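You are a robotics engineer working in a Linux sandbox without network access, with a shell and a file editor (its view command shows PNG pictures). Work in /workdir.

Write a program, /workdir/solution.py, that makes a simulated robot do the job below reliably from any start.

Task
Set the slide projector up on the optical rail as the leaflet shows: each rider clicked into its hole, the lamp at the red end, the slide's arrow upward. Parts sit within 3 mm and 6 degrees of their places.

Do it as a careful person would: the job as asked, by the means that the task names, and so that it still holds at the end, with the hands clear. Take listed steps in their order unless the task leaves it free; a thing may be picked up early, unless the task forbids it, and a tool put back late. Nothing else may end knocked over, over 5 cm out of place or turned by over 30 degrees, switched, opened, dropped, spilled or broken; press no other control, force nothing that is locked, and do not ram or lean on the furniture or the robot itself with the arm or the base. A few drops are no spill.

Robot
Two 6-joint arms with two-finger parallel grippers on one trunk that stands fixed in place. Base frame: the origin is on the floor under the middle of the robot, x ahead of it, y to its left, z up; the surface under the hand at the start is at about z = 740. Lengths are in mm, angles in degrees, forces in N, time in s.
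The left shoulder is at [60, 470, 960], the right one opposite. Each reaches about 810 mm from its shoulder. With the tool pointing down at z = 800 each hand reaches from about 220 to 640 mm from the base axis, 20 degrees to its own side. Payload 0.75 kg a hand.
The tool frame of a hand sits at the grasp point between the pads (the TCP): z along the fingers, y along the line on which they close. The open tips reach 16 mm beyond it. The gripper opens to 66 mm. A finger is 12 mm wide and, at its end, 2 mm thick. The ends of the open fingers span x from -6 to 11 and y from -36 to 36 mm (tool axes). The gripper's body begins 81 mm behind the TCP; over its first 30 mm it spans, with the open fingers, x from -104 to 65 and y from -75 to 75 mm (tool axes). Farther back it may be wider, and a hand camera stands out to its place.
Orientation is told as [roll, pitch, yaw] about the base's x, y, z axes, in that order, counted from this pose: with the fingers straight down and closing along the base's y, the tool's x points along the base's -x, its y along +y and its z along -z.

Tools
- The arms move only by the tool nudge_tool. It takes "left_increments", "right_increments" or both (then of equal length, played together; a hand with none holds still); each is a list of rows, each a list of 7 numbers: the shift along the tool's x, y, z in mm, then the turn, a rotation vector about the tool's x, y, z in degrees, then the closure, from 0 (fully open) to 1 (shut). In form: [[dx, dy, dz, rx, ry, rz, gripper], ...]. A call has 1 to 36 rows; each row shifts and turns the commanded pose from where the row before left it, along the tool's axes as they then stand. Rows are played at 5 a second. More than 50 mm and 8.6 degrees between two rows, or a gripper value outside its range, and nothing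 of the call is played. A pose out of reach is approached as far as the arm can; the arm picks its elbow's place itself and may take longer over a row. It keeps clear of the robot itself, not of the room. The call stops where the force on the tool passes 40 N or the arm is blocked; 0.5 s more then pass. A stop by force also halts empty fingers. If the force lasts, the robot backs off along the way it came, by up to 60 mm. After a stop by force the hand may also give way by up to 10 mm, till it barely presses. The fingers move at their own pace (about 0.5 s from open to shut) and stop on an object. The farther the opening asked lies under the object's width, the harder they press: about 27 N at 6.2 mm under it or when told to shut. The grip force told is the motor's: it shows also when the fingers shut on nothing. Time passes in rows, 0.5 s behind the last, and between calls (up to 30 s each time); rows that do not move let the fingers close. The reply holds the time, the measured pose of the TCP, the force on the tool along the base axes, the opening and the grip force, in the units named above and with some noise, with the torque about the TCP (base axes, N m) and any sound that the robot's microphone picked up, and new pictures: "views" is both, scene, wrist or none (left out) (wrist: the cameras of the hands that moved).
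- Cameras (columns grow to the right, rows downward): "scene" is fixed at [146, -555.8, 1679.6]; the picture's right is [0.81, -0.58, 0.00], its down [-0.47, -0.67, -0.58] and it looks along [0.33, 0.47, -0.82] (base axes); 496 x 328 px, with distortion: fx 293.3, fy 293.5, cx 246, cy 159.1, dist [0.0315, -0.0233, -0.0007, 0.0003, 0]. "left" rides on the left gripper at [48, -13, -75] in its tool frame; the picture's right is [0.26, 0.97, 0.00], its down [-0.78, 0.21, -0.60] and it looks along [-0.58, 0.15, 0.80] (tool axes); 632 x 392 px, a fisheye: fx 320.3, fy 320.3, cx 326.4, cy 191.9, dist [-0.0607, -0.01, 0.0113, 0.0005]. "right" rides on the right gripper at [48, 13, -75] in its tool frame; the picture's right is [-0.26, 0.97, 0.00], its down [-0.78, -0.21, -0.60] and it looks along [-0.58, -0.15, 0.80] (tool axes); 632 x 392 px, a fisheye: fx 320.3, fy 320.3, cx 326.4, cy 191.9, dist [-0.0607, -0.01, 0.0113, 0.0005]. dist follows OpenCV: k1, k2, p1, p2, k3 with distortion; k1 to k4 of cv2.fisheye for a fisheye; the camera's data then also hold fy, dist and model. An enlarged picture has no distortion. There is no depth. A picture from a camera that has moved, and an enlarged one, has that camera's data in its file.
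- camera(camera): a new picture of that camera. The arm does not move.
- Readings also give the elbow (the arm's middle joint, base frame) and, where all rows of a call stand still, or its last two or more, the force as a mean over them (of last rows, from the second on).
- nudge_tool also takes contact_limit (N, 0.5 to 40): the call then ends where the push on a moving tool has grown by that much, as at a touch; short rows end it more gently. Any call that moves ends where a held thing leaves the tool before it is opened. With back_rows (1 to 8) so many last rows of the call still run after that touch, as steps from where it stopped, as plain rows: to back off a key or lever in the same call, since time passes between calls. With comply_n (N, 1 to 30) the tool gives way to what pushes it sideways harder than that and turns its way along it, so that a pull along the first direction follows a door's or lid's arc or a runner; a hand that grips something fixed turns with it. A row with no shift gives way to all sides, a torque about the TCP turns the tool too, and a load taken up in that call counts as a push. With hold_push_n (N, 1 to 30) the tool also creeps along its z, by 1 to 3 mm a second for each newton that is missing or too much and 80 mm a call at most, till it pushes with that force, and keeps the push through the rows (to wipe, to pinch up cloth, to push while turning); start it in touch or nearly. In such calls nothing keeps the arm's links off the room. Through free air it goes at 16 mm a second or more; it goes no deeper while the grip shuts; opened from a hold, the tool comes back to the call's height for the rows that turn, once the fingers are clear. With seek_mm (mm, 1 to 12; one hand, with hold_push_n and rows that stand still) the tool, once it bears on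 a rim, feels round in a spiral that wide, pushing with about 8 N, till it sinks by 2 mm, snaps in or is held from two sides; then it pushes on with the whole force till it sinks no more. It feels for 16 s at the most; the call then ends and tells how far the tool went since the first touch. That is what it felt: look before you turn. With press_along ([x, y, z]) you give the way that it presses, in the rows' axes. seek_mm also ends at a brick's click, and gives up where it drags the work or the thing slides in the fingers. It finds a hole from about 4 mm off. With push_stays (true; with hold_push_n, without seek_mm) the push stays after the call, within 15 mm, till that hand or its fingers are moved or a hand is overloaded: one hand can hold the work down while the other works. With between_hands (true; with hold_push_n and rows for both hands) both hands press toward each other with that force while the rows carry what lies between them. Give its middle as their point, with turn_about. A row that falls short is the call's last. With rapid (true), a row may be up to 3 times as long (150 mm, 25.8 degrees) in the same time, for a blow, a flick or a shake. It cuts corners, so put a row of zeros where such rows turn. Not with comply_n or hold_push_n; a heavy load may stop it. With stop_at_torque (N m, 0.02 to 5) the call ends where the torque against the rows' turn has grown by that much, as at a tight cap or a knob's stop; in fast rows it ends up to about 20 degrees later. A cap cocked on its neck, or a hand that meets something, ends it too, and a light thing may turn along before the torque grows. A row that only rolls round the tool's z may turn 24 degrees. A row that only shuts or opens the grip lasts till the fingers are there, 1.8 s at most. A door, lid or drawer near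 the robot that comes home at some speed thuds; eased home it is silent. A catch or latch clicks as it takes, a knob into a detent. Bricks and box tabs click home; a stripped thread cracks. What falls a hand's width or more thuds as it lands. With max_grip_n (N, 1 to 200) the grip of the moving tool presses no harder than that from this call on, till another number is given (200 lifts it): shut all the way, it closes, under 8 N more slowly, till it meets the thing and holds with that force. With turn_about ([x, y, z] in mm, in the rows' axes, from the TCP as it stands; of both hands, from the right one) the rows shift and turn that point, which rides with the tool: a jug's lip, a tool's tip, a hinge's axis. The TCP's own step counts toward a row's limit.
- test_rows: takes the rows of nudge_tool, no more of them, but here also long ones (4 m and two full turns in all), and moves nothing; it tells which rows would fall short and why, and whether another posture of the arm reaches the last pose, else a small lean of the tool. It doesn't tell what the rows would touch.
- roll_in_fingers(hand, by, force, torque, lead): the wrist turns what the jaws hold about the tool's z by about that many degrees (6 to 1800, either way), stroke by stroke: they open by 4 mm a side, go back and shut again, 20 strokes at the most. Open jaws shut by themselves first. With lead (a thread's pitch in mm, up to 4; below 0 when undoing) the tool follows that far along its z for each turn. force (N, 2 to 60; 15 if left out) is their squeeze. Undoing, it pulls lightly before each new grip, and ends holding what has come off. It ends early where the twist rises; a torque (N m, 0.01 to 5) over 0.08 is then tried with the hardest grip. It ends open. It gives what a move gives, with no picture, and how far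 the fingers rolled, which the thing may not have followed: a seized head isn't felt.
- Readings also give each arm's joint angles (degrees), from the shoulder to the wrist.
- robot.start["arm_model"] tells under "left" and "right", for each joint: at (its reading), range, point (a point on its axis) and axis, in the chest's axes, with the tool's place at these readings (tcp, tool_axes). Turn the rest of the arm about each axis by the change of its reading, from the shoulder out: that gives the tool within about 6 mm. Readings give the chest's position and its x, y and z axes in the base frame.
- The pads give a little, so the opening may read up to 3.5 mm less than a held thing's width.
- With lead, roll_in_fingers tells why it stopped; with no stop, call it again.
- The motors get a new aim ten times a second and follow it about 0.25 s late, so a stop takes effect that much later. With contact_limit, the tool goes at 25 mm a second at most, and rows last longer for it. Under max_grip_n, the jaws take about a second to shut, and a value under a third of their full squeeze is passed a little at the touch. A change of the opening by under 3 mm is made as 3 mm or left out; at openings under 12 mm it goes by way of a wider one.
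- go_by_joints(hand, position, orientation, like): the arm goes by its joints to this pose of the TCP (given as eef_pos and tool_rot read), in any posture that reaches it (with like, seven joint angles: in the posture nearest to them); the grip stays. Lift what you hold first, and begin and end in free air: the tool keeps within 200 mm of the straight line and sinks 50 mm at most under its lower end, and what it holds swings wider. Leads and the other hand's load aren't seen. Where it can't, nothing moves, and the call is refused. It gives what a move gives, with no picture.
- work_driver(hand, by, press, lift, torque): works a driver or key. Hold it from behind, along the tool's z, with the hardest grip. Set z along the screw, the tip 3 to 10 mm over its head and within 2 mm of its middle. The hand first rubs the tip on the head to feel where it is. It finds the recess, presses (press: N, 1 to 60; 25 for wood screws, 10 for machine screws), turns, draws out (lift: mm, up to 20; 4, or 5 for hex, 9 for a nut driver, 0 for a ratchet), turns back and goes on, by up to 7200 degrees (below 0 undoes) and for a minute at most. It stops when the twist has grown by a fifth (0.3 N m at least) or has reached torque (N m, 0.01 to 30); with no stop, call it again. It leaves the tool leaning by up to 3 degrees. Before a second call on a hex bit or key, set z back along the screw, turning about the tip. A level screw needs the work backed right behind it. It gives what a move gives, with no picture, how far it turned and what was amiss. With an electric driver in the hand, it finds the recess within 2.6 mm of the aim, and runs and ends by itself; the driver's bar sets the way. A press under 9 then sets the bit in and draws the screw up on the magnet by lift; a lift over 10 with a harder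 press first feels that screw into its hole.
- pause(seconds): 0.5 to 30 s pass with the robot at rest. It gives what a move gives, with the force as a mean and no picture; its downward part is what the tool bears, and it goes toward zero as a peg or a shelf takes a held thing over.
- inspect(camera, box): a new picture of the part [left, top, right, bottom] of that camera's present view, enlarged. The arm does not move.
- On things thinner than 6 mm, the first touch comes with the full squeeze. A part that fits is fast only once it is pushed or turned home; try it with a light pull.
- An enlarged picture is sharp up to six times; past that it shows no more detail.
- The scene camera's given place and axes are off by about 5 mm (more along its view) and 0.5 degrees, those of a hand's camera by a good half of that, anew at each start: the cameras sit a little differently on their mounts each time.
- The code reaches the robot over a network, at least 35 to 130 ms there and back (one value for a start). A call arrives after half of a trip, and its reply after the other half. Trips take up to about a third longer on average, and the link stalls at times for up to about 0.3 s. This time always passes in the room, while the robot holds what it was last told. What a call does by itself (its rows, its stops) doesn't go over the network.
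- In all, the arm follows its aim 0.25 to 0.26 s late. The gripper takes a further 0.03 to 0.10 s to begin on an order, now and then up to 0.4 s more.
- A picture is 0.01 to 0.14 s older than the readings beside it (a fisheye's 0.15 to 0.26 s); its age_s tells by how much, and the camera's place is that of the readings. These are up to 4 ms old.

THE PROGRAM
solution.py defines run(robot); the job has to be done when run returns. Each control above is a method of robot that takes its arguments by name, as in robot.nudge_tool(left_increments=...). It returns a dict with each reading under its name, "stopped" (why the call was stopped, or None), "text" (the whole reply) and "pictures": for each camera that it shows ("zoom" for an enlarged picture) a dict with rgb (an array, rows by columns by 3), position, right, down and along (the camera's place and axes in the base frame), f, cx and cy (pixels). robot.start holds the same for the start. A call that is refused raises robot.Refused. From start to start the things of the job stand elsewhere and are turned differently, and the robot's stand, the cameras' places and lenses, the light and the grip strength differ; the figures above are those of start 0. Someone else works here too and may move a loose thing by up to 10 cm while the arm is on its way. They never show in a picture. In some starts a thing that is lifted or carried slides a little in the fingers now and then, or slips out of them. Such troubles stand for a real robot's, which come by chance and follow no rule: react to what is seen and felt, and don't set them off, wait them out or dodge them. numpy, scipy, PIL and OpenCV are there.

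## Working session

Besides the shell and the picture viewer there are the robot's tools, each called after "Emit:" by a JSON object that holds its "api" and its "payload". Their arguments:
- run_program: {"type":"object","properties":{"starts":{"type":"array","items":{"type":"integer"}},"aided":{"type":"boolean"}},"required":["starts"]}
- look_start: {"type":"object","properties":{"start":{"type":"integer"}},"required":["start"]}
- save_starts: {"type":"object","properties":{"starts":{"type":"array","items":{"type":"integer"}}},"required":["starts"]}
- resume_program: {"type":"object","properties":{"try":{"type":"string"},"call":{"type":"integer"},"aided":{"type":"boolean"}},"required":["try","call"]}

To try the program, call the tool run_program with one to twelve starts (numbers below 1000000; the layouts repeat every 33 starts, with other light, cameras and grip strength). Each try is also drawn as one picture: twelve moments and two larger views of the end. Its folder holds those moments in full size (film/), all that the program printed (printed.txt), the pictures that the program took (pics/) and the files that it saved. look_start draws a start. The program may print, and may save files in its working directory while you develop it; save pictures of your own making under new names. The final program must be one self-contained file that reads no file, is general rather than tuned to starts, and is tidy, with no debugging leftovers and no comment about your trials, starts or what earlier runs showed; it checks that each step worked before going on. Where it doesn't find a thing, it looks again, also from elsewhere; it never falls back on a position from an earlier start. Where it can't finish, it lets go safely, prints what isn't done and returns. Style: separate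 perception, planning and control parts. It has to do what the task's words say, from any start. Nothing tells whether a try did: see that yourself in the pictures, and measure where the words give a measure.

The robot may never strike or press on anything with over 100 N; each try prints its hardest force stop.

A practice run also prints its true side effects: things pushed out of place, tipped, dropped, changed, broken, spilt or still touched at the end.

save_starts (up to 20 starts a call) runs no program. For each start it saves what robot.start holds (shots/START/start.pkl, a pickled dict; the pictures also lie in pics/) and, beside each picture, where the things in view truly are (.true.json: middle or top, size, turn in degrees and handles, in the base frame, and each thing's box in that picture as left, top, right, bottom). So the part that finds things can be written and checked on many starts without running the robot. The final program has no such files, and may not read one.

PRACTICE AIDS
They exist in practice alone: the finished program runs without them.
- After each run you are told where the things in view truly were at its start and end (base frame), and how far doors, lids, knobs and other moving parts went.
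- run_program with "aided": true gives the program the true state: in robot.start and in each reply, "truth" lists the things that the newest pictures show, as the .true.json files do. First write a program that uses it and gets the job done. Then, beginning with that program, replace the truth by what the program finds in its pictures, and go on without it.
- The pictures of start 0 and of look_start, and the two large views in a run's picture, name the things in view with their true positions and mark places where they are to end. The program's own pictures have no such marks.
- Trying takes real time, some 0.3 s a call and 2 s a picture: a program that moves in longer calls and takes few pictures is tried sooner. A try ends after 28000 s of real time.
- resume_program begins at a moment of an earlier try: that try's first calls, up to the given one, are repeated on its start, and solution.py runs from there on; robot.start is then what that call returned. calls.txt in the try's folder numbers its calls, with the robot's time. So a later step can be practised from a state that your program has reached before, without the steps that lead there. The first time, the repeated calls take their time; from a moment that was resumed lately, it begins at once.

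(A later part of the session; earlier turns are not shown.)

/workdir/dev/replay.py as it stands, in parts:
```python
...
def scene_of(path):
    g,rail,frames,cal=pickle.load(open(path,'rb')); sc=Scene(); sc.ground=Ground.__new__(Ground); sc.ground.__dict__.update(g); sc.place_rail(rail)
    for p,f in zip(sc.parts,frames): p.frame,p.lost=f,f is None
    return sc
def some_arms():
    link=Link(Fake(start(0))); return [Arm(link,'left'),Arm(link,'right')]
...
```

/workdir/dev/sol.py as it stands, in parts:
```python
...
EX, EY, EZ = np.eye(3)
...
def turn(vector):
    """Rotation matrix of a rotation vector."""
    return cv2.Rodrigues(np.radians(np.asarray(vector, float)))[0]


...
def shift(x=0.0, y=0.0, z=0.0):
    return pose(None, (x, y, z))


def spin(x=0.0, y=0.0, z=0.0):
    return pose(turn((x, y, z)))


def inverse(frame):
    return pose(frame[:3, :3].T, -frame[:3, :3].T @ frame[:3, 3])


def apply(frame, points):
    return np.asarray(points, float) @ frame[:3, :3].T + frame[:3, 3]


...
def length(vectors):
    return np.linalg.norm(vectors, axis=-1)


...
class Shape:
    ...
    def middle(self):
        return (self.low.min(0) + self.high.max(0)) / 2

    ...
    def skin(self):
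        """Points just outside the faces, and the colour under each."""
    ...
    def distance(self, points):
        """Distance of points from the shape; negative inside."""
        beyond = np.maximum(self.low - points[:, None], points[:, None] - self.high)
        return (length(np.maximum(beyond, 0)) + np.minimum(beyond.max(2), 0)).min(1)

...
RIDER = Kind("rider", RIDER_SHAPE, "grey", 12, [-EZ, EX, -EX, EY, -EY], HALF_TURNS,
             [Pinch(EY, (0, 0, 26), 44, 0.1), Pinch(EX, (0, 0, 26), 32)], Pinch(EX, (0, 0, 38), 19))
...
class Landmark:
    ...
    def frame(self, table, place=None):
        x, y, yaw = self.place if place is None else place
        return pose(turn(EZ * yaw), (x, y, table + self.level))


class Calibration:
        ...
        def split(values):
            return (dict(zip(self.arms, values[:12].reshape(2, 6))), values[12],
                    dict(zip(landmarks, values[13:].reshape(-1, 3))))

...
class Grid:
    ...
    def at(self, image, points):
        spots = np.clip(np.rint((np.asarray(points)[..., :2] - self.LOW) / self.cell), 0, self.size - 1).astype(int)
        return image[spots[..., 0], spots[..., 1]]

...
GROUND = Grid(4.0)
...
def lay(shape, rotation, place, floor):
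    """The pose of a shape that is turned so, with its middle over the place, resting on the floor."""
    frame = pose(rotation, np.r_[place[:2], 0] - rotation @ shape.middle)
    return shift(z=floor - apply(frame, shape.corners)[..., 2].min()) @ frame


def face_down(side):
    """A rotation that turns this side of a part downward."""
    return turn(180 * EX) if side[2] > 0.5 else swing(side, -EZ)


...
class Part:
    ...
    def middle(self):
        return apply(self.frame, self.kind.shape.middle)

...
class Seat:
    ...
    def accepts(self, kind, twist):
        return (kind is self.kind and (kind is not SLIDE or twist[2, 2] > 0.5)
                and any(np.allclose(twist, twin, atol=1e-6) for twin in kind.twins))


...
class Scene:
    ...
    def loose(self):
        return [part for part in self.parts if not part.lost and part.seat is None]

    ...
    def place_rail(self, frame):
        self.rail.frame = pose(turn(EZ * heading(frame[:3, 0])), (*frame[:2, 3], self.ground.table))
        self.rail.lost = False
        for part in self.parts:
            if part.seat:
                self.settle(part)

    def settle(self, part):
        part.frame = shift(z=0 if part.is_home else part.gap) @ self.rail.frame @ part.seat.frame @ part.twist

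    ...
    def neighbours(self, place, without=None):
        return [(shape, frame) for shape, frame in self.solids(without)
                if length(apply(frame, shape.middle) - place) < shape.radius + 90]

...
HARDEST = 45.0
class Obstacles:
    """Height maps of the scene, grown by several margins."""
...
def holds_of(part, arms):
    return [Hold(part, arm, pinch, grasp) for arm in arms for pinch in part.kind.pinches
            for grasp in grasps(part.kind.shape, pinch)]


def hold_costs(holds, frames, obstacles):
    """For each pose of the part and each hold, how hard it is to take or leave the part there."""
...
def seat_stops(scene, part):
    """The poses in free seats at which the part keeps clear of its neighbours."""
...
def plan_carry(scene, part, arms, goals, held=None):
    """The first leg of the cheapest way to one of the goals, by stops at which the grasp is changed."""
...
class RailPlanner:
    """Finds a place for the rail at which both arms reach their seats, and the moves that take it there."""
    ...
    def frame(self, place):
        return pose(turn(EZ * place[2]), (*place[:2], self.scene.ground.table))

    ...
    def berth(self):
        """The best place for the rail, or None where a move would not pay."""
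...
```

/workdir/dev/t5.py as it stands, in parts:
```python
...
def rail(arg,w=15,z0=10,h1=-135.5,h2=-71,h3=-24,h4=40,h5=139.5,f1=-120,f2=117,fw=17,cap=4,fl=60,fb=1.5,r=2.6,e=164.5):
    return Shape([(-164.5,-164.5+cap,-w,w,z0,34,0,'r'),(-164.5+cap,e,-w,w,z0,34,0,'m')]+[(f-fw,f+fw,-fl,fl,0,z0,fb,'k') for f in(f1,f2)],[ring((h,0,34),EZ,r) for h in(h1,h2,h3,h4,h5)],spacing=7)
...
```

```bash
cd /workdir; cat src/55_haul.py; sed -n 140,330p src/80_hand.py
```

```text
def rail_points(places, points):
    """Where points of the rail lie on the table, for rail places given as x, y and yaw."""
    turned = np.exp(1j * np.radians(places[..., 2:])) * (np.array(points)[:, :2] @ [1, 1j])
    return places[..., None, :2] + np.stack([turned.real, turned.imag], -1)


class RailPlanner:
    """Finds a place for the rail at which both arms reach their seats, and the moves that take it there."""

    FEET = [(x, y) for x in (-136, -104, 104, 136) for y in (-60, 60)]
    ENDS = [(x, y) for x in (-165, 165) for y in (-15, 15)]
    OUTLINE = FEET + ENDS + [(x, y) for x in (-120, -60, 0, 60, 120) for y in (-22, 22)]

    def __init__(self, scene, arms):
        self.scene, self.arms, ground = scene, arms, scene.ground
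        self.start = np.array([*scene.rail.frame[:2, 3], heading(scene.rail.frame[:3, 0])])
        self.floor, self.air = (depth_in(mask) - depth_in(~mask) for mask in (
            ground.top & (ground.boards + ground.strange == 0), ground.strange == 0))
        self.gaps = {part: clear_of([part.corners]) for part in scene.loose()
                     if length(part.middle[:2] - self.start[:2]) < 380}

    def frame(self, place):
        return pose(turn(EZ * place[2]), (*place[:2], self.scene.ground.table))

    def squeeze(self, places, margin=22):
        rooms = (GROUND.at(room, rail_points(places, points)).min(-1)
                 for room, points in ((self.floor, self.FEET), (self.air, self.ENDS)))
        return sum((np.maximum(margin - room, 0) / 8) ** 2 for room in rooms)

    def in_the_way(self, places):
        """For each loose part nearby, whether it is in the way of the rail at each place."""
        outline = rail_points(places, self.OUTLINE)
        return {part: GROUND.at(gap, outline).min(-1) < 14 for part, gap in self.gaps.items()}

    def stretch(self, places):
        """How far the arms have to stretch to bring each part to its seat."""
        cost, parts = 0, self.scene.loose()
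        for seat in self.scene.seats:
            if not self.scene.is_done(seat):
                arms = {nearest_arm(self.arms, part.middle) for part in parts if part.kind is seat.kind} or self.arms
                spots = rail_points(places, [seat.frame[:3, 3]])
                reach = np.min([length(spots[..., 0, :] - arm.links.shoulder[:2]) for arm in arms], axis=0)
                cost = cost + (np.maximum(reach - 500, 0) / 100) ** 2
        return cost + (np.maximum(100 - GROUND.at(depth_in(self.scene.ground.top), rail_points(places, self.ENDS)), 0)
                       .max(-1) / 25) ** 2

    def berth(self):
        """The best place for the rail, or None where a move would not pay."""
        places = np.stack(np.meshgrid(np.arange(340, 560, 8), np.arange(-200, 201, 8), np.arange(0, 360, 10)), -1)
        places = places[self.squeeze(places) < 0.1]
        costs = self.stretch(places) + 0.3 * sum(self.in_the_way(places).values())
        costs += abs(wrap(places[:, 2] - self.start[2])) / 90
        if len(places) == 0 or self.stretch(self.start) + 20 * self.squeeze(self.start, -4) < costs.min() + 4:
            return None
        return places[costs.argmin()].astype(float)

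    def next_move(self):
        """The hold, the rail's poses and the parts to clear for the next move; None if it stays."""
        berth = self.berth()
        if berth is None:
            return None
        middle = (self.start[:2] + berth[:2]) / 2
        spots = [self.start[:2], berth[:2]]
        for lure in (middle, *(arm.links.shoulder[:2] for arm in self.arms)):
            appeal = np.minimum(np.minimum(self.floor + 16, self.air), 182) - length(GROUND.places - lure) / 5
            spots.append(GROUND.places[np.unravel_index(
                np.where(length(GROUND.places - middle) < 150, appeal, -np.inf).argmax(), GROUND.size)])
        yaws = [self.start[2], *(berth[2] + np.arange(0, 360, 30))]
        nodes = np.array([(*spot, yaw) for spot in spots for yaw in yaws])
        steps = nodes - nodes[:, None]
        steps[..., 2] = wrap(steps[..., 2])
        paths = nodes[:, None, None] + steps[:, :, None] * np.linspace(0.1, 1, 10)[:, None]
        blockers = {part: hits.any(-1) for part, hits in self.in_the_way(paths).items()}
        links = np.where(abs(steps[..., 2]) > 125, np.inf, 3 + self.squeeze(paths).sum(-1) / 2 + length(steps) / 200)
        links += sum(hits * (1.5 if part.kind is RIDER else 12) for part, hits in blockers.items())

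        rail, frames = self.scene.rail, np.array([self.frame(node) for node in nodes])
        holds = [hold for hold in holds_of(rail, self.arms) if hold.grasp[2, 2] < -0.75]
        costs = hold_costs(holds, frames, Obstacles(self.scene, rail)) + [hold.cost / 2 for hold in holds]
        rolls = np.array([hold.arm.links.solve(frames @ hold.grasp)[:, 5] for hold in holds]).T
        pairs = np.where(abs(rolls - rolls[:, None]) < 175, costs + costs[:, None], np.inf)
        links += pairs.min(2)
        to_go = np.where((nodes == berth).all(1), 0, np.inf)
        for _ in range(3):
            to_go = np.minimum(to_go, (links + to_go).min(1))
        end = (links[0] + to_go).argmin()
        if not links[0, end] + to_go[end] < 200:
            return None
        count = int(length(steps[0, end] / [12, 12, 5])) + 2
        return (holds[pairs[0, end].argmin()],
                [self.frame(self.start + share * steps[0, end]) for share in np.linspace(0, 1, count)],
                [part for part, hits in blockers.items() if hits[0, end]])

        The whole assembly is fitted; then, as pegs have some play, also the part that bears a slot alone.
        """
        scene, host = self.scene, self.scene.host(seat)
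        deviations = [5, 5, 1.5, 0.4, 0.4, 1.5] if expected is None else [1.5, 1.5, 1, 0.4, 0.4, 0.6]
        fit = view.match(scene.assembly(seat.frame, scene.mounted(part)), scene.rail.frame @ seat.frame
                         if expected is None else expected, deviations, [(part.kind.shape, part.frame)])
        if fit.count < 25 and expected is None:
            raise Trouble(f"the place of the {seat.name} is hidden")
        if fit.count > 25 and fit.support < (0.45 if expected is None else FAINT):
            scene.lose(scene.rail)
            raise Trouble("the rail is not where it was")
        scene.place_rail(fit.frame @ inverse(seat.frame))
        if host.kind in (LAMP, HOLDER):
            fit = view.match(scene.assembly(seat.frame, [host]), fit.frame, [1.2, 1.2, 1, 1, 1.5, 0.8],
                             scene.neighbours(fit.frame[:3, 3], host))
            if fit.count > 25 and fit.support < FAINT:
                scene.lose(scene.rail)
                raise Trouble(f"the {host.kind.name} is not where it was")
        return fit.frame

    def line_up(self, seat, expected=None):
        """Measures the held part and its seat in one picture. Gives the seat's pose."""
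        hold = self.mover.hold
        corners, eye = self.load_corners(), hold.arm.eye
        view = eye.glance() if expected is None else eye.study([*corners, expected[:3, 3] - 20 * EZ], 20)
        self.weigh_up(view)
        return self.find_seat(view, seat, hold.part, expected)

    def offer(self, goal, entry, slope):
        """Lowers the held part, steering all the way, till it is in the seat's mouth or bears on something.

        Gives the spot at which its foot came down.
        """
        arm, gap, drag = self.mover.hold.arm, self.height_over(goal) - entry, 1.5
        for _ in range(8):
            gap = 2.5 + 0.55 * (gap - 2.5)
            self.shift_load(goal + max(gap - 5, 0) * (slope - EZ), [entry + gap])
            spot = apply(arm.pose, self.tip)
            gap, drag = min(gap, spot[2] - goal[2] - entry), np.clip(arm.push, drag, 4)
            if arm.push > 7 and self.height_over(goal) > entry + 8:
                return spot
            if gap < 1 or gap < 7 and arm.touches or gap < 5 and length((spot - goal)[:2]) < 0.7:
                break
        for _ in range(4):
            self.shift_load(goal, [max(self.height_over(goal) - 4.5, entry - 5.5)])
            if not arm.touches:
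                spot = apply(arm.pose, self.tip)
            if self.height_over(goal) < entry - 4 or arm.push > drag + 4:
                break
        for force in (9, 12):
            if entry - 4.5 < self.height_over(goal) < entry - 0.7:
                arm.lean(force, self.tip)
        return spot

    def has_entered(self, goal, home):
        """Whether the held part is in its seat's mouth, rather than on the rim, beside it or swung aside."""
        arm, part = self.mover.hold.arm, self.mover.hold.part
        if self.height_over(goal) > part.kind.entry - 2.5 or length((apply(arm.pose, self.tip) - goal)[:2]) > 7:
            return False
        if part.kind is RIDER:
            return True
        self.weigh_up(arm.eye.study(self.load_corners(), 8))
        return angle_apart(home, part.frame) < 10

    @staticmethod
    def bear_down(arm, point, most, spot=None):
        """Pushes down with up to this force, till something clicks or gives no more. Tells how far it gave.

        Given a spot, the push also draws a little toward it.
        """
        heights, shortfall = [], 0
        for share in (0.45, 0.75, 1, 1, 1, 1):
            way = -EZ if spot is None else np.r_[np.clip((spot - apply(arm.pose, point))[:2] / 25, -0.2, 0.2), -1]
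            arm.lean(share * most + shortfall, point, way)
            heights.append(apply(arm.pose, point)[2])
            missing = share * most - arm.push
            if arm.heard_click:
                arm.lean(share * most + shortfall, point, way)
            if arm.heard_click or (len(heights) > 2 and missing < 3 and heights[-2] - heights[-1] < 0.3):
                break
            if len(heights) > 1 and heights[-2] - heights[-1] < 1:
                shortfall += np.clip(0.6 * missing, -4, 5)
        arm.lean(2, point)
        return heights[0] - apply(arm.pose, point)[2]

    def push_home(self, goal):
        """Slides the held part down its seat. Tells whether it is in so far that it must not be pulled out again."""
        arm, part = self.mover.hold.arm, self.mover.hold.part
        if part.kind is RIDER:
            give = 0 if arm.heard_click else self.bear_down(arm, self.tip, 29)
            return arm.heard_click or give > 1 or self.height_over(goal) < 6
        for _ in range(7):
            self.shift_load(goal, [max(self.height_over(goal) - 7, -1)])
            if self.height_over(goal) < 1 or arm.push > 8:
                break
        for force in (8, 10) if part.kind is FILTER else (8, 10, 12, 14):
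            if force == 8 or self.height_over(goal) > 1.5:
                arm.lean(force, self.tip)
        arm.lean(2, self.tip)
        return self.height_over(goal) < part.kind.entry - 7

    def hover(self, stop, place):
        """Holds the part still and square over its seat. Gives the seat's pose, measured anew."""
        hold = self.mover.hold
        for height in (HOVER + 3, HOVER):
            above = shift(z=hold.part.kind.entry) @ place @ shift(*height * stop.seat.slope)
            hold.arm.travel([above @ stop.twist @ hold.grasp], 10, rest=1)
            place = self.line_up(stop.seat, place)
            if angle_apart(place @ stop.twist, hold.part.frame) < 1.6:
                break
        return place

    def insert(self, stop):
        """Puts the held part into a seat, probing round its mouth if need be, and lets go of it."""
        scene, hold, seat, twist = self.scene, self.mover.hold, stop.seat, stop.twist
        arm, part, entry = hold.arm, hold.part, hold.part.kind.entry
        hold.foot, misses = inverse(twist), []
        self.mover.move(arm, shift(z=entry + HOVER + 16) @ stop.frame @ hold.grasp)
        place = self.line_up(seat)
        for _ in range(self.PROBES):
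            place, arm.heard_click = self.hover(stop, place), False
            goal = apply(place, (*next_probe(misses), 0))
            x, y, _ = apply(inverse(place), self.offer(goal, entry, scene.rail.frame[:3, :3] @ seat.slope))
            entered = self.has_entered(goal, place @ twist)
            if entered and self.push_home(goal):
                break
            misses.append((x, y) if part.kind is not RIDER else (x, np.nan) if entered else (np.nan, y))
            self.shift_load(apply(arm.pose, self.tip), [12, HOVER + 14])
        else:
            raise Trouble(f"the {seat.name} did not go in")
        if self.height_over(goal) < -5 and not arm.heard_click:
            scene.lose(scene.rail)
            raise Trouble(f"nothing held the {seat.name} up")
        part.seat, part.twist, part.gap, part.presses = seat, twist, self.height_over(goal), 0
        scene.settle(part)
        self.release(arm, hold.width)
        self.confirm(arm, part)

    def press(self, hold):
        """Presses a part home with the fingertips on its crown, harder each time. One that leans is drawn upright."""
        scene, arm, part = self.scene, hold.arm, hold.part
        tip = apply(inverse(part.twist @ hold.grasp), hold.pinch.point)
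        part.presses += 1
        self.mover.move(arm, shift(z=50) @ part.frame @ hold.grasp)
        view = arm.eye.study(np.vstack([piece.corners for piece in scene.column(part.seat.station)]), 15)
        fit, offset = find_column(view, scene, part.seat)
        if fit.support < PLAUSIBLE:
            scene.lose(scene.rail)
            raise Trouble(f"the {part.seat.name} is not where it was")
        crown = apply(offset @ part.frame @ hold.grasp, tip)
        arm.set_fingers(hold.width)
        arm.heard_click = False
        for gap in (32, 18, 8, 3, -1):
            arm.inch(tip, crown + gap * EZ)
        overhang = (fit.frame[:3, 2] - EZ) * (crown[2] - fit.frame[2, 3])
        force = {RIDER: 28, FILTER: 8}.get(part.kind, 24 if part.leans else 16) + 4 * part.presses
        self.bear_down(arm, tip, min(force, 34), crown - overhang - np.clip(overhang, -2, 2))
        self.back_off(arm)
        arm.set_fingers(FULL_OPENING)
        self.confirm(arm, part)

    def confirm(self, arm, part):
        """Checks by its click or in a picture that a part is in its seat, how far down, and if a rider is level."""
        scene, seat, twist = self.scene, part.seat, part.twist
        if part.kind is RIDER and arm.heard_click:
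            part.clicked, part.gap = True, 0
        view = arm.eye.study([*part.corners, apply(scene.rail.frame @ seat.frame, -20 * EZ)], 30)
        place, gap = self.find_seat(view, seat, part), max(part.gap, 0)
        others = [(scene.assembly(seat.frame, scene.mounted(part)), place)]
        fit = view.match(part.kind.shape, shift(z=gap / 2) @ place @ twist,
                         spread_at(twist, [1, 1, 3 + gap / 4, 2, 2, 2]), others)
        if not part.clicked and belief(view, part.kind, fit, others) > PLAUSIBLE:
            scene.put(part, scene.rail.frame @ seat.frame @ inverse(place) @ heed_arrow(view, part.kind, fit.frame))
        elif not part.clicked:
            scene.lose(part)
        if part.seat is not seat:
            raise Trouble(f"the {seat.name} is not in its seat")
        part.up = fit.frame[:3, 2] if part.kind is RIDER else EZ
```

```bash
cd /workdir/dev; cat > t56.py <<'EOF'
"""planner Monte Carlo: dropped parts.  usage: t56.py 'RUN*' N [kinds] [shard/of]"""
from rp import *
import copy, collections
arms=some_arms()
def states(d):
    sc=scene_of(d+'/scene.pkl')
    if any(p.lost for p in sc.parts): return
    P=RailPlanner(sc,arms); b=P.berth()
    if b is not None: sc.place_rail(P.frame(b))
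    for k,seat in enumerate(sc.seats):
        part=min((p for p in sc.loose() if p.kind is seat.kind),key=lambda p:p.middle@sc.rail.frame[:3,0])
        sc.empty_stands=sc.empty_stands+part.stands; origin=part.middle
        yield k,sc,seat,part,origin
        part.seat,part.twist,part.clicked=seat,spin(),part.kind is RIDER; sc.settle(part)
def drop(sc,seat,part,origin,rng):
    goal=(sc.rail.frame@seat.frame)[:3,3]; sh=part.kind.shape
    for _ in range(200):
        place=origin+rng.random()**1.5*(goal-origin)+rng.normal(0,35,3)
        sides=[s for s in part.kind.sides if not (part.kind.fixture and s[2])]
        R=turn(EZ*rng.uniform(0,360))@face_down(sides[rng.integers(len(sides))])
        F=lay(sh,R,place,0); pts=apply(F,sh.skin[0]); hts=GROUND.at(sc.ground.heights,pts)
        if not GROUND.at(sc.ground.top,place) or GROUND.at(sc.ground.strange,pts).any(): continue
        if np.ptp(hts)>0 and GROUND.at(sc.ground.heights,place)<hts.max(): continue
        F=shift(z=hts.max())@F; pts=apply(F,sh.skin[0])
        if all(o.distance(apply(inverse(f),pts)).min()>0.5 for o,f in sc.neighbours(apply(F,sh.middle),part)): return F
def goals(sc,seat,part): return [s for s in seat_stops(sc,part) if s.seat is seat and seat.accepts(part.kind,s.twist)]
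def cases(pat,N,kinds=None):
    for d in sorted(glob.glob(f'../runs/{pat}')):
        for k,sc,seat,part,origin in states(d):
            if kinds and part.kind.name.split()[-1] not in kinds: continue
            for n in range(N):
                F=drop(sc,seat,part,origin,np.random.default_rng([int(d.split('start')[1]),k,n]))
                if F is None: continue
                part.frame=F; yield (d.split('start')[1],k,n),sc,seat,part
if __name__=='__main__':
    T=collections.defaultdict(collections.Counter); t0=time.time()
    for key,sc,seat,part in cases(sys.argv[1],int(sys.argv[2]),sys.argv[3].split(',') if len(sys.argv)>3 else None):
        G=goals(sc,seat,part); leg=plan_carry(sc,part,arms,G); res='ok' if leg.cost<15 else 'hard'
        if leg.cost>HARDEST:
            H=holds_of(part,arms); take=hold_costs(H,[part.frame],Obstacles(sc,part))[0].min()
            cl=copy.copy(sc); near=sorted((o for o in sc.loose() if o is not part),key=lambda o:length(o.middle-part.middle))[:3]
            cl.parts=[p for p in sc.parts if p not in near]; cl.empty_stands=sc.empty_stands+[s for o in near for s in o.stands]
            res='blocker' if plan_carry(cl,part,arms,G).cost<=HARDEST else 'NOTAKE' if take>100 else 'NOWAY'
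            if res!='blocker': print(key,part.kind.name,res,part.middle.round(),'in rail',apply(inverse(sc.rail.frame),part.middle).round()[:2],'up',part.frame[2,:3].round(),'cost %.0f take %.1f'%(leg.cost,take),flush=True)
        T[part.kind.name][res]+=1
    for k,c in T.items(): print(k,dict(c))
    print(time.time()-t0)
EOF
export OMP_NUM_THREADS=1 OPENBLAS_NUM_THREADS=1; (timeout 570 python3 t56.py '034*' 1 > ../tmp/mc1.txt &  timeout 570 python3 t56.py '030*' 1 > ../tmp/mc2.txt; wait); cat ../tmp/mc1.txt ../tmp/mc2.txt
```

```text
('250', 2, 0) rider NOTAKE [388.   6. 761.] in rail [-78.  40.] up [0. 1. 0.] cost inf take inf
('250', 9, 0) screen NOTAKE [ 432. -317.  754.] in rail [245.  84.] up [-1.  0.  0.] cost inf take inf
('250', 12, 0) slide NOTAKE [ 420. -100.  742.] in rail [28. 72.] up [1. 0. 0.] cost inf take inf
('251', 9, 0) screen NOTAKE [ 516. -271.  753.] in rail [207. 120.] up [-1.  0.  0.] cost inf take inf
('252', 3, 0) rider NOTAKE [ 462. -108.  762.] in rail [60. 34.] up [ 0. -1.  0.] cost inf take inf
('252', 9, 0) screen NOTAKE [ 576. -272.  755.] in rail [224. 148.] up [-1.  0.  0.] cost inf take inf
('252', 11, 0) blue lens NOTAKE [446. -83. 743.] in rail [35. 18.] up [-1.  0.  0.] cost inf take inf
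('252', 12, 0) slide NOTAKE [ 469. -111.  743.] in rail [63. 41.] up [1. 0. 0.] cost inf take inf
('253', 3, 0) rider NOTAKE [ 449. -207.  756.] in rail [111.  85.] up [1. 0. 0.] cost inf take inf
('253', 9, 0) screen NOTAKE [ 478. -341.  755.] in rail [245. 114.] up [-1.  0.  0.] cost inf take inf
('254', 9, 0) screen NOTAKE [ 555. -374.  754.] in rail [350. 127.] up [1. 0. 0.] cost inf take inf
('254', 12, 0) slide NOTAKE [375. -18. 742.] in rail [ -6. -53.] up [1. 0. 0.] cost inf take inf
('255', 7, 0) holder NOTAKE [451. 160. 746.] in rail [-176.   63.] up [1. 0. 0.] cost inf take inf
('255', 9, 0) screen NOTAKE [ 486. -210.  754.] in rail [194.  98.] up [1. 0. 0.] cost inf take inf
('255', 11, 0) blue lens NOTAKE [382. -53. 742.] in rail [37. -6.] up [1. 0. 0.] cost inf take inf
('255', 12, 0) slide NOTAKE [427. -71. 742.] in rail [55. 39.] up [-1.  0.  0.] cost inf take inf
('256', 9, 0) screen NOTAKE [ 515. -420.  755.] in rail [396. 127.] up [1. 0. 0.] cost inf take inf
('256', 11, 0) blue lens NOTAKE [436. -52. 743.] in rail [28. 48.] up [-1.  0.  0.] cost inf take inf
('256', 12, 0) slide NOTAKE [419. -53. 743.] in rail [29. 31.] up [1. 0. 0.] cost inf take inf
('256', 13, 0) red lens NOTAKE [396. -58. 743.] in rail [34.  8.] up [-1.  0.  0.] cost inf take inf
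('257', 2, 0) rider NOTAKE [458.  33. 755.] in rail [-57.  62.] up [-1.  0.  0.] cost inf take inf
('257', 4, 0) rider NOTAKE [ 358. -279.  764.] in rail [255. -38.] up [1. 0. 0.] cost inf take inf
('257', 6, 0) holder NOTAKE [471.  72. 746.] in rail [-96.  75.] up [-1.  0.  0.] cost inf take inf
('257', 9, 0) screen NOTAKE [ 474. -236.  754.] in rail [212.  78.] up [1. 0. 0.] cost inf take inf
('257', 12, 0) slide NOTAKE [420. -38. 742.] in rail [14. 24.] up [-1.  0.  0.] cost inf take inf
('257', 13, 0) red lens NOTAKE [387. -52. 742.] in rail [28. -9.] up [1. 0. 0.] cost inf take inf
('258', 7, 0) holder NOTAKE [651. 235. 755.] in rail [-299.  255.] up [1. 0. 0.] cost inf take inf
('258', 9, 0) screen NOTAKE [ 463. -260.  754.] in rail [196.  67.] up [1. 0. 0.] cost inf take inf
('258', 11, 0) blue lens NOTAKE [380. -88. 742.] in rail [ 24. -16.] up [1. 0. 0.] cost inf take inf
('258', 12, 0) slide NOTAKE [ 328. -132.  742.] in rail [ 68. -68.] up [1. 0. 0.] cost inf take inf
('259', 9, 0) screen NOTAKE [ 432. -267.  755.] in rail [211.  84.] up [-1.  0.  0.] cost inf take inf
('259', 11, 0) blue lens NOTAKE [291. -86. 743.] in rail [ 30. -57.] up [-1.  0.  0.] cost inf take inf
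('260', 1, 0) rider NOTAKE [359.  56. 755.] in rail [-176.  -37.] up [-1.  0.  0.] cost inf take inf
('260', 7, 0) holder NOTAKE [478. -27. 746.] in rail [-93.  82.] up [-1.  0.  0.] cost inf take inf
('260', 9, 0) screen NOTAKE [ 512. -362.  754.] in rail [242. 116.] up [-1.  0.  0.] cost inf take inf
('260', 10, 0) yellow filter NOTAKE [498.  56. 742.] in rail [-176.  102.] up [1. 0. 0.] cost inf take inf
('261', 9, 0) screen NOTAKE [ 432. -238.  754.] in rail [190.  76.] up [-1.  0.  0.] cost inf take inf
('261', 11, 0) blue lens NOTAKE [302.  14. 742.] in rail [-62. -54.] up [1. 0. 0.] cost inf take inf
('261', 12, 0) slide NOTAKE [408.  -2. 742.] in rail [-46.  52.] up [1. 0. 0.] cost inf take inf
rider {'blocker': 3, 'ok': 51, 'NOTAKE': 6}
lamp {'ok': 12}
holder {'ok': 26, 'hard': 4, 'blocker': 2, 'NOTAKE': 4}
screen {'NOTAKE': 12}
yellow filter {'ok': 10, 'hard': 1, 'NOTAKE': 1}
blue lens {'ok': 5, 'NOTAKE': 6, 'blocker': 1}
slide {'NOTAKE': 8, 'ok': 2, 'hard': 1, 'blocker': 1}
red lens {'ok': 10, 'NOTAKE': 2}
335.16926407814026
('238', 3, 0) rider NOTAKE [ 450. -150.  761.] in rail [30. 46.] up [ 0. -1.  0.] cost inf take inf
('238', 9, 0) screen NOTAKE [ 485. -365.  754.] in rail [245.  81.] up [1. 0. 0.] cost inf take inf
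('238', 12, 0) slide NOTAKE [ 463. -124.  742.] in rail [ 4. 59.] up [1. 0. 0.] cost inf take inf
('239', 8, 0) holder NOTAKE [ 443. -143.  747.] in rail [71. 55.] up [-1.  0.  0.] cost inf take inf
('239', 9, 0) screen NOTAKE [ 527. -450.  755.] in rail [378. 139.] up [-1.  0.  0.] cost inf take inf
('239', 12, 0) slide NOTAKE [ 395. -143.  743.] in rail [71.  7.] up [-1.  0.  0.] cost inf take inf
('240', 7, 0) holder NOTAKE [472.  41. 745.] in rail [-113.  116.] up [-1.  0.  0.] cost inf take inf
('240', 9, 0) screen NOTAKE [ 494. -272.  753.] in rail [200. 138.] up [1. 0. 0.] cost inf take inf
('241', 9, 0) screen NOTAKE [ 491. -218.  754.] in rail [202.  63.] up [-1.  0.  0.] cost inf take inf
('241', 13, 0) red lens NOTAKE [ 521. -102.  742.] in rail [86. 93.] up [-1.  0.  0.] cost inf take inf
('242', 2, 0) rider NOTAKE [397. 103. 754.] in rail [-193.   51.] up [-1.  0.  0.] cost inf take inf
('242', 9, 0) screen NOTAKE [ 584. -469.  753.] in rail [403. 136.] up [1. 0. 0.] cost inf take inf
('242', 12, 0) slide NOTAKE [ 423. -138.  741.] in rail [49. 35.] up [1. 0. 0.] cost inf take inf
('243', 6, 0) holder NOTAKE [404.  96. 747.] in rail [-192.   48.] up [-1.  0.  0.] cost inf take inf
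('243', 9, 0) screen NOTAKE [ 456. -458.  755.] in rail [362. 100.] up [-1.  0.  0.] cost inf take inf
('243', 13, 0) red lens NOTAKE [ 344. -124.  743.] in rail [ 28. -12.] up [1. 0. 0.] cost inf take inf
('244', 7, 0) holder NOTAKE [422.  49. 747.] in rail [-153.   66.] up [-1.  0.  0.] cost inf take inf
('244', 9, 0) screen NOTAKE [ 484. -433.  755.] in rail [329. 128.] up [1. 0. 0.] cost inf take inf
('244', 11, 0) blue lens NOTAKE [ 394. -176.  743.] in rail [72. 38.] up [-1.  0.  0.] cost inf take inf
('244', 12, 0) slide NOTAKE [ 382. -176.  743.] in rail [72. 26.] up [1. 0. 0.] cost inf take inf
('245', 9, 0) screen NOTAKE [ 387. -285.  755.] in rail [213.  31.] up [-1.  0.  0.] cost inf take inf
('245', 13, 0) red lens NOTAKE [ 391. -136.  743.] in rail [64. 35.] up [-1.  0.  0.] cost inf take inf
('246', 9, 0) screen NOTAKE [ 731. -345.  755.] in rail [297. 303.] up [-1.  0.  0.] cost inf take inf
('246', 12, 0) slide NOTAKE [460. -49. 743.] in rail [ 1. 32.] up [-1.  0.  0.] cost inf take inf
('246', 13, 0) red lens NOTAKE [462. -56. 743.] in rail [ 8. 34.] up [1. 0. 0.] cost inf take inf
('247', 9, 0) screen NOTAKE [ 470. -247.  754.] in rail [183.  82.] up [-1.  0.  0.] cost inf take inf
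('247', 12, 0) slide NOTAKE [392. -62. 742.] in rail [-2.  4.] up [1. 0. 0.] cost inf take inf
('248', 9, 0) screen NOTAKE [ 407. -272.  754.] in rail [208.  51.] up [1. 0. 0.] cost inf take inf
('249', 9, 0) screen NOTAKE [ 457. -296.  755.] in rail [216.  93.] up [1. 0. 0.] cost inf take inf
('249', 13, 0) red lens NOTAKE [412. -71. 743.] in rail [-9. 48.] up [-1.  0.  0.] cost inf take inf
rider {'ok': 55, 'NOTAKE': 2, 'blocker': 3}
lamp {'ok': 12}
holder {'hard': 8, 'ok': 24, 'NOTAKE': 4}
screen {'NOTAKE': 12}
yellow filter {'ok': 11, 'hard': 1}
blue lens {'ok': 9, 'blocker': 2, 'NOTAKE': 1}
slide {'NOTAKE': 6, 'hard': 6}
red lens {'ok': 7, 'NOTAKE': 5}
367.4638178348541
```

```bash
cd /workdir
grep -h -B3 "held thing left" runs/02[2-9]*/dbg.txt runs/03*/dbg.txt runs/02[23]*/printed.txt 2>/dev/null | grep "STOP" | cut -c1-260 | head -30; for f in runs/02[6-9]*/dbg.txt runs/03*/dbg.txt; do awk -v f=$f '/ plan /{k=$0} /TROUBLE.*(held thing|does not sit)/{sub(/.*plan /,"",k); print f, substr(k,1,45); w=1} /PUT/{if(w){sub(/.*PUT/,"    PUT");print; w=0}}' $f; done; sed -n 1,122p src/35_find.py
```

```text
[ 259  364s r 452]     STOP stopped in row 9 (right hand): the held thing left the tool; the commanded pose is now the ('right', [29.0, 35.1, 0.0, 81.0, -15.9, 75.0, 74.9], [484.2, -295.4, 850.0], [-2.9, -0.6, 0.0])
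[ 161  256s r 342]     STOP stopped in row 2 (left hand): the held thing left the tool; the commanded pose is now the  ('left', [22.7, 13.1, 0.0, 127.9, 20.8, 43.5, -113.6], [323.8, 306.5, 812.4], [2.6, -1.1, -1.0])
[ 210  307s r 382]     STOP stopped in row 7 (left hand): the held thing left the tool; the commanded pose is now the  ('left', [34.1, 34.0, 0.0, 91.1, 37.3, 45.8, -90.3], [435.2, 111.4, 829.9], [-2.1, 0.8, 0.2])
[ 140  248s r 312]     STOP stopped in row 6 (left hand): the held thing left the tool; the commanded pose is now the  ('left', [31.8, 27.2, 0.0, 96.5, -4.6, 47.2, 10.7], [466.8, 231.3, 835.9], [-0.7, 0.1, -0.3])
[ 298  434s r 512]     STOP stopped in row 1 (right hand): the held thing left the tool; the commanded pose is now the ('right', [25.5, 43.6, 0.0, 73.1, 4.5, 49.2, -19.2], [566.5, -214.8, 808.5], [2.1, 0.4, 0.5])
[ 437  596s r 709]     STOP stopped in row 3 (left hand): the held thing left the tool; the commanded pose is now the  ('left', [22.6, 63.1, 0.0, 46.6, -55.3, 43.1, 71.0], [738.6, 309.2, 819.4], [-4.4, 2.4, 0.9])
[ 376  504s r 604]     STOP stopped in row 6 (left hand): the held thing left the tool; the commanded pose is now the  ('left', [42.6, 51.9, 0.0, 49.3, -25.4, 84.0, 68.3], [524.4, 158.8, 859.8], [-0.1, 0.4, 0.7])
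[ 758  956s r1154]     STOP stopped in row 17 (right hand): the held thing left the tool; the commanded pose is now th ('right', [50.6, 23.2, 0.0, 80.9, -7.0, 82.3, 145.1], [359.3, -143.6, 941.8], [-0.4, -0.4, 0.2])
[ 367  486s r 576]     STOP stopped in row 6 (right hand): the held thing left the tool; the commanded pose is now the ('right', [36.7, 17.7, 0.0, 112.5, -16.4, 59.4, 133.9], [368.1, -301.1, 842.3], [0.9, 0.9, 1.2])
[ 573  743s r 890]     STOP stopped in row 10 (right hand): the held thing left the tool; the commanded pose is now th ('right', [35.6, 34.1, 0.0, 77.3, -0.9, 71.4, 38.4], [457.8, -188.5, 865.6], [2.6, 3.0, 0.8])
[ 271  411s r 452]     STOP stopped in row 2 (left hand): the held thing left the tool; the commanded pose is now the  ('left', [30.7, 34.7, 0.0, 88.3, -12.4, 48.3, 62.2], [509.3, 240.7, 814.7], [2.9, -1.6, 0.3])
[ 234  324s r 379]     STOP stopped in row 2 (right hand): the held thing left the tool; the commanded pose is now the ('right', [29.2, 32.4, 0.0, 92.5, -2.6, 49.7, -2.7], [478.8, -244.0, 810.5], [0.1, -0.2, 0.3])
[ 257  351s r 400]     STOP stopped in row 6 (right hand): the held thing left the tool; the commanded pose is now the ('right', [38.4, 30.6, 0.0, 89.2, -5.5, 55.6, 20.5], [446.7, -183.7, 840.3], [-2.4, -1.8, -0.9])
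[ 165  275s r 302]     STOP stopped in row 7 (left hand): the held thing left the tool; the commanded pose is now the  ('left', [31.0, 27.6, 0.0, 91.2, -2.5, 55.1, 25.0], [472.2, 231.4, 855.6], [0.1, -0.1, 0.0])
[ 352  478s r 521]     STOP stopped in row 5 (right hand): the held thing left the tool; the commanded pose is now the ('right', [29.0, 28.8, 0.0, 94.2, -8.9, 50.0, 56.4], [486.0, -261.4, 834.3], [-1.6, -2.2, -1.0])
[ 146  244s r 215]     STOP stopped in row 5 (left hand): the held thing left the tool; the commanded pose is now the measured one
[ 389  560s r 634]     STOP stopped in row 15 (right hand): the held thing left the tool; the commanded pose is now th ('right', [51.8, 10.7, 0.0, 99.9, -2.5, 74.8, 62.6], [299.3, -179.4, 939.3], [1.3, 1.3, 1.3])
runs/026_start132/dbg.txt rider [ 513.5 -288.4  796.5] held 0.3 right p
    PUT rider [ 385.8 -308.8  767.7] tilt 180
runs/026_start135/dbg.txt rider [264.2 147.2 757. ]  6.2 left pinch 0 s
    PUT rider [317.5 304.2 767.8] tilt 0
runs/027_start149/dbg.txt rider [379.4 181.6 781.9] held 5.9 left pinch
    PUT rider [387.2 125.  755.7] tilt 90
runs/027_start188/dbg.txt rider [487.9 271.  795.3] held 0.0 left pinch
    PUT rider [452.8 246.3 769.3] tilt 0
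runs/027_start188/dbg.txt rider [ 566.5 -225.4  768.5]  0.2 right pinch
    PUT rider [ 567.  -224.8  768.3] tilt 0
runs/027_start188/dbg.txt lamp [780.3 313.7 766.1]  8.8 left pinch 2 sl
    PUT lamp [780.6 309.6 766.9] tilt 90
runs/027_start188/dbg.txt yellow filter [664.  420.5 781.6] held 1.7 le
    PUT lamp [514.1 182.5 766.6] tilt 91
runs/028_start177/dbg.txt lamp [525.2 182.6 792.5] held 5.7 left pinch 
    PUT lamp [495.1 176.3 765.2] tilt 90
runs/028_start177/dbg.txt red lens [ 538.7 -386.4  797.8] held 0.1 righ
runs/028_start194/dbg.txt rider [ 316.6 -357.8  786.8] held 0.0 right p
    PUT rider [ 344.6 -313.1  765.2] tilt 20
runs/029_start197/dbg.txt lamp [357.9 537.7 764.9]  6.9 left pinch 1 sl
runs/029_start197/dbg.txt lamp [359.2 536.5 792.5] held 5.7 left pinch 
    PUT lamp [385.4  74.9 817.8] tilt 17
runs/029_start197/dbg.txt lamp [387.7  75.1 841.6] held 0.4 left pinch 
    PUT lamp [459.9 211.6 773.5] tilt 93
runs/029_start235/dbg.txt holder [ 589.7 -316.3  814.8] held 0.5 right 
    PUT holder [ 493.  -208.7  777.4] tilt 0
runs/029_start237/dbg.txt rider [505.5 244.5 768.9]  0.9 left pinch 0 s
    PUT rider [503.1 236.8 768.9] tilt 0
runs/034_start251/dbg.txt rider [ 407.3 -313.7  768.5]  0.5 right pinch
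    PUT rider [ 467.5 -240.1  768.3] tilt 0
runs/034_start251/dbg.txt rider [ 468.4 -241.   794.3] held 0.1 right p
    PUT rider [ 494.9 -178.5  760.2] tilt 90
runs/034_start252/dbg.txt rider [471.5 333.8 795.8] held 0.0 left pinch
    PUT rider [474.8 278.8 770.2] tilt 1
runs/034_start261/dbg.txt rider [ 511.3 -281.6  793.8] held 0.1 right p
    PUT rider [ 542.3 -296.8  764.2] tilt 90
FAINT, PLAUSIBLE, LIKELY, CERTAIN = 0.36, 0.48, 0.62, 0.74


def propose(views, kind, ground, taken, near=None):
    """Places that show a patch of the part's colour and size, the likeliest first."""
    clear = ground.top & (ground.strange == 0)
    boxes = np.vstack([apply(frame, shape.corners) for shape, frame in taken])
    free, backdrop = clear_of(boxes) > 10, np.where(depth_in(clear) > 6, 1, 0.15)
    width = kind.shape.radius / 3.2 / GROUND.cell
    heights, scores = ground.table + np.array([15, 12 + 0.55 * kind.shape.high[:, 2].max()]), []
    for height in heights:
        points, votes, weights = GROUND.points(height), 0, 0.05
        for view in views:
            colours, seen = view.colours_at(points)
            eye = view.camera[:3, 3]
            seen &= clear_of(eye + (boxes - eye) * (eye[2] - height) / np.maximum(eye[2] - boxes[..., 2:], 40)) > 8
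            rays = unit(eye - points)
            telling = GROUND.at(backdrop, points - rays * (height - ground.table) / rays[..., 2:])
            weight = seen * rays[..., 2] ** 4 * np.sqrt(telling)
            votes += weight * np.sqrt(telling) * likeness(colours, kind.colour) * (1 - likeness(colours, "table"))
            weights += weight
        evidence = votes / weights * free
        scores.append(cv2.GaussianBlur(evidence, (0, 0), width) - 1.2 * cv2.GaussianBlur(evidence, (0, 0), 3 * width))
    best = np.max(scores, axis=0) * free * (depth_in(~clear) < 50)
    if near is not None:
        best *= 2 / (1 + (length(GROUND.places - near[:2]) / 115) ** 6)
    elif kind.fixture:
        best *= 1 + 1.5 * (depth_in(ground.boards == 0) < 20)
    while best.max() > 0.02:
        cell = np.unravel_index(best.argmax(), best.shape)
        yield np.array([*GROUND.places[cell], heights[np.argmax([score[cell] for score in scores])]])
        best[length(GROUND.places - GROUND.places[cell]) < 1.1 * kind.shape.radius] = 0


def lay(shape, rotation, place, floor):
    """The pose of a shape that is turned so, with its middle over the place, resting on the floor."""
    frame = pose(rotation, np.r_[place[:2], 0] - rotation @ shape.middle)
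    return shift(z=floor - apply(frame, shape.corners)[..., 2].min()) @ frame


def face_down(side):
    """A rotation that turns this side of a part downward."""
    return turn(180 * EX) if side[2] > 0.5 else swing(side, -EZ)


def fixtures(kind, frame):
    """The wooden socket or stand that a part is in, if it stands upright on a board."""
    upright = max((frame @ twin for twin in kind.twins), key=lambda twin: twin[2, 2])
    stands = kind.fixture and upright[2, 2] > 0.98 and upright[2, 3] < Calibration.TABLE + 20
    return [(kind.fixture, upright)] if stands else []


def colour_share(view, kind, frame, others=()):
    """How much of the part's surface in view has the colour that it should have."""
    points, names = kind.shape.skin
    points = apply(frame, points[names == kind.colour])
    colours, seen = view.colours_at(points)
    for shape, shape_frame in [(kind.shape, frame), *others]:
        back = inverse(shape_frame)
        seen &= ~shape.hides(apply(back, view.camera[:3, 3]), apply(back, points))
    return likeness(colours[seen], kind.colour).sum() / (seen.sum() + 1)


def belief(view, kind, fit, others=()):
    """How well edges and colour bear out a fit, from 0 to 1."""
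    return fit.support * fit.count / (fit.count + 5) * min(1, 0.4 + 2.5 * colour_share(view, kind, fit.frame, others))


def find_load(view, kind, expected, pads, width, others):
    """The belief in a held part, and its pose. It may have slid down between the pads or swung about them."""
    down, found = -pads[2, :3] * [1, 0, 1], []
    for pivots in ((0,), (-18, 18), (-40, 40)):
        deviations = [3, 2, 3, 3, 8, 3] if found else [2, 1.5, min(2, width / 6), 2, 3, 2]
        for pivot, slide in itertools.product(pivots, (0, 6, 12)):
            held = spin(y=pivot) @ shift(*slide * down) @ inverse(pads) @ expected
            fit = view.match(kind.shape, pads @ held, spread_at(held, deviations), others)
            slid, swung = length(step_between(pads, fit.frame @ inverse(expected) @ pads).reshape(2, 3))
            doubt = min(0.03 + 0.003 * swung, 0.13) if slid > 3 or swung > 10 else 0.13
            found.append((belief(view, kind, fit, others) - doubt * bool(found), fit.frame))
        if max(score for score, _ in found) > LIKELY:
            break
    return max(found, key=lambda entry: entry[0])


def heed_arrow(view, kind, frame):
    """A part's pose; for a slide whose arrow shows, turned by quarters so that its z axis follows it."""
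    facing = unit(apply(inverse(frame), view.camera[:3, 3]) - kind.shape.middle)[0]
    if kind is not SLIDE or abs(facing) < 0.22:
        return frame
    marks = [(np.sign(facing), y, z) for y, z in ((-4.5, 29), (4.5, 29), (0, 33), (0, 19))]
    shades = np.array([view.colours_at(apply(frame @ quarter, marks))[0][:, 0].mean() for quarter in QUARTERS])
    return frame @ QUARTERS[shades.argmin()] if np.sum(shades < shades.min() + 0.2) == 1 else frame


def recognise(view, kind, place, floor, others=()):
    """Finds a part that lies near this place in any attitude. Gives the belief in it and its pose."""
    shape, camera = kind.shape, view.camera
    back, distance = inverse(camera), length(place - camera[:3, 3])
    small = view.shrunk(1.3 * distance)
    tries = [lay(shape, turn(EZ * yaw) @ face_down(side), place, floor)
             for side in (-EZ, EZ, -EX, EY, EX, -EY)[:6 if len(kind.twins) == 1 else 4] for yaw in range(0, 360, 10)]
    nods = [np.zeros(3), 5 * EZ, -5 * EZ] + [turn(EZ * way) @ (11 * EX) for way in range(0, 360, 60)]
    for reach, keep in ((0.6 * shape.radius + 10, 16), (6, 8), (6, 6)):
        found = []
        for _, tried, slide in search_shape(small, shape, back @ tries, np.degrees(reach / distance), keep=4 * keep):
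            frame, ray = camera @ tried, camera[:3, :3] @ slide @ apply(tried, shape.middle)
            middle = camera[:3, 3] + ray * (apply(frame, shape.middle)[2] - camera[2, 3]) / ray[2]
            if all(angle_apart(rival, frame @ twin) > 7 for rival, _ in found for twin in kind.twins):
                found.append((frame, middle))
        tries = [lay(shape, turn(nod) @ frame[:3, :3], middle, floor) for frame, middle in found[:keep] for nod in nods]
    fits = []
    for frame in tries[::len(nods)]:
        frame, wobble = max((frame @ twin for twin in kind.twins), key=lambda twin: twin[2, 2]), 8
        if fixtures(kind, frame):
            frame, wobble = lay(shape, swing(frame[:3, 2], EZ) @ frame[:3, :3], apply(frame, shape.middle), floor), 2
        hiding = [(other, back @ other_frame) for other, other_frame in [*others, *fixtures(kind, frame)]]
        fit = fit_shape([view], shape, back @ frame, [8, 8, 8, wobble, wobble, 8], hiding, reach=5)
        fit.frame = camera @ fit.frame
        fits.append((belief(view, kind, fit, others), fit.frame))
    return max(fits, key=lambda entry: entry[0])
```

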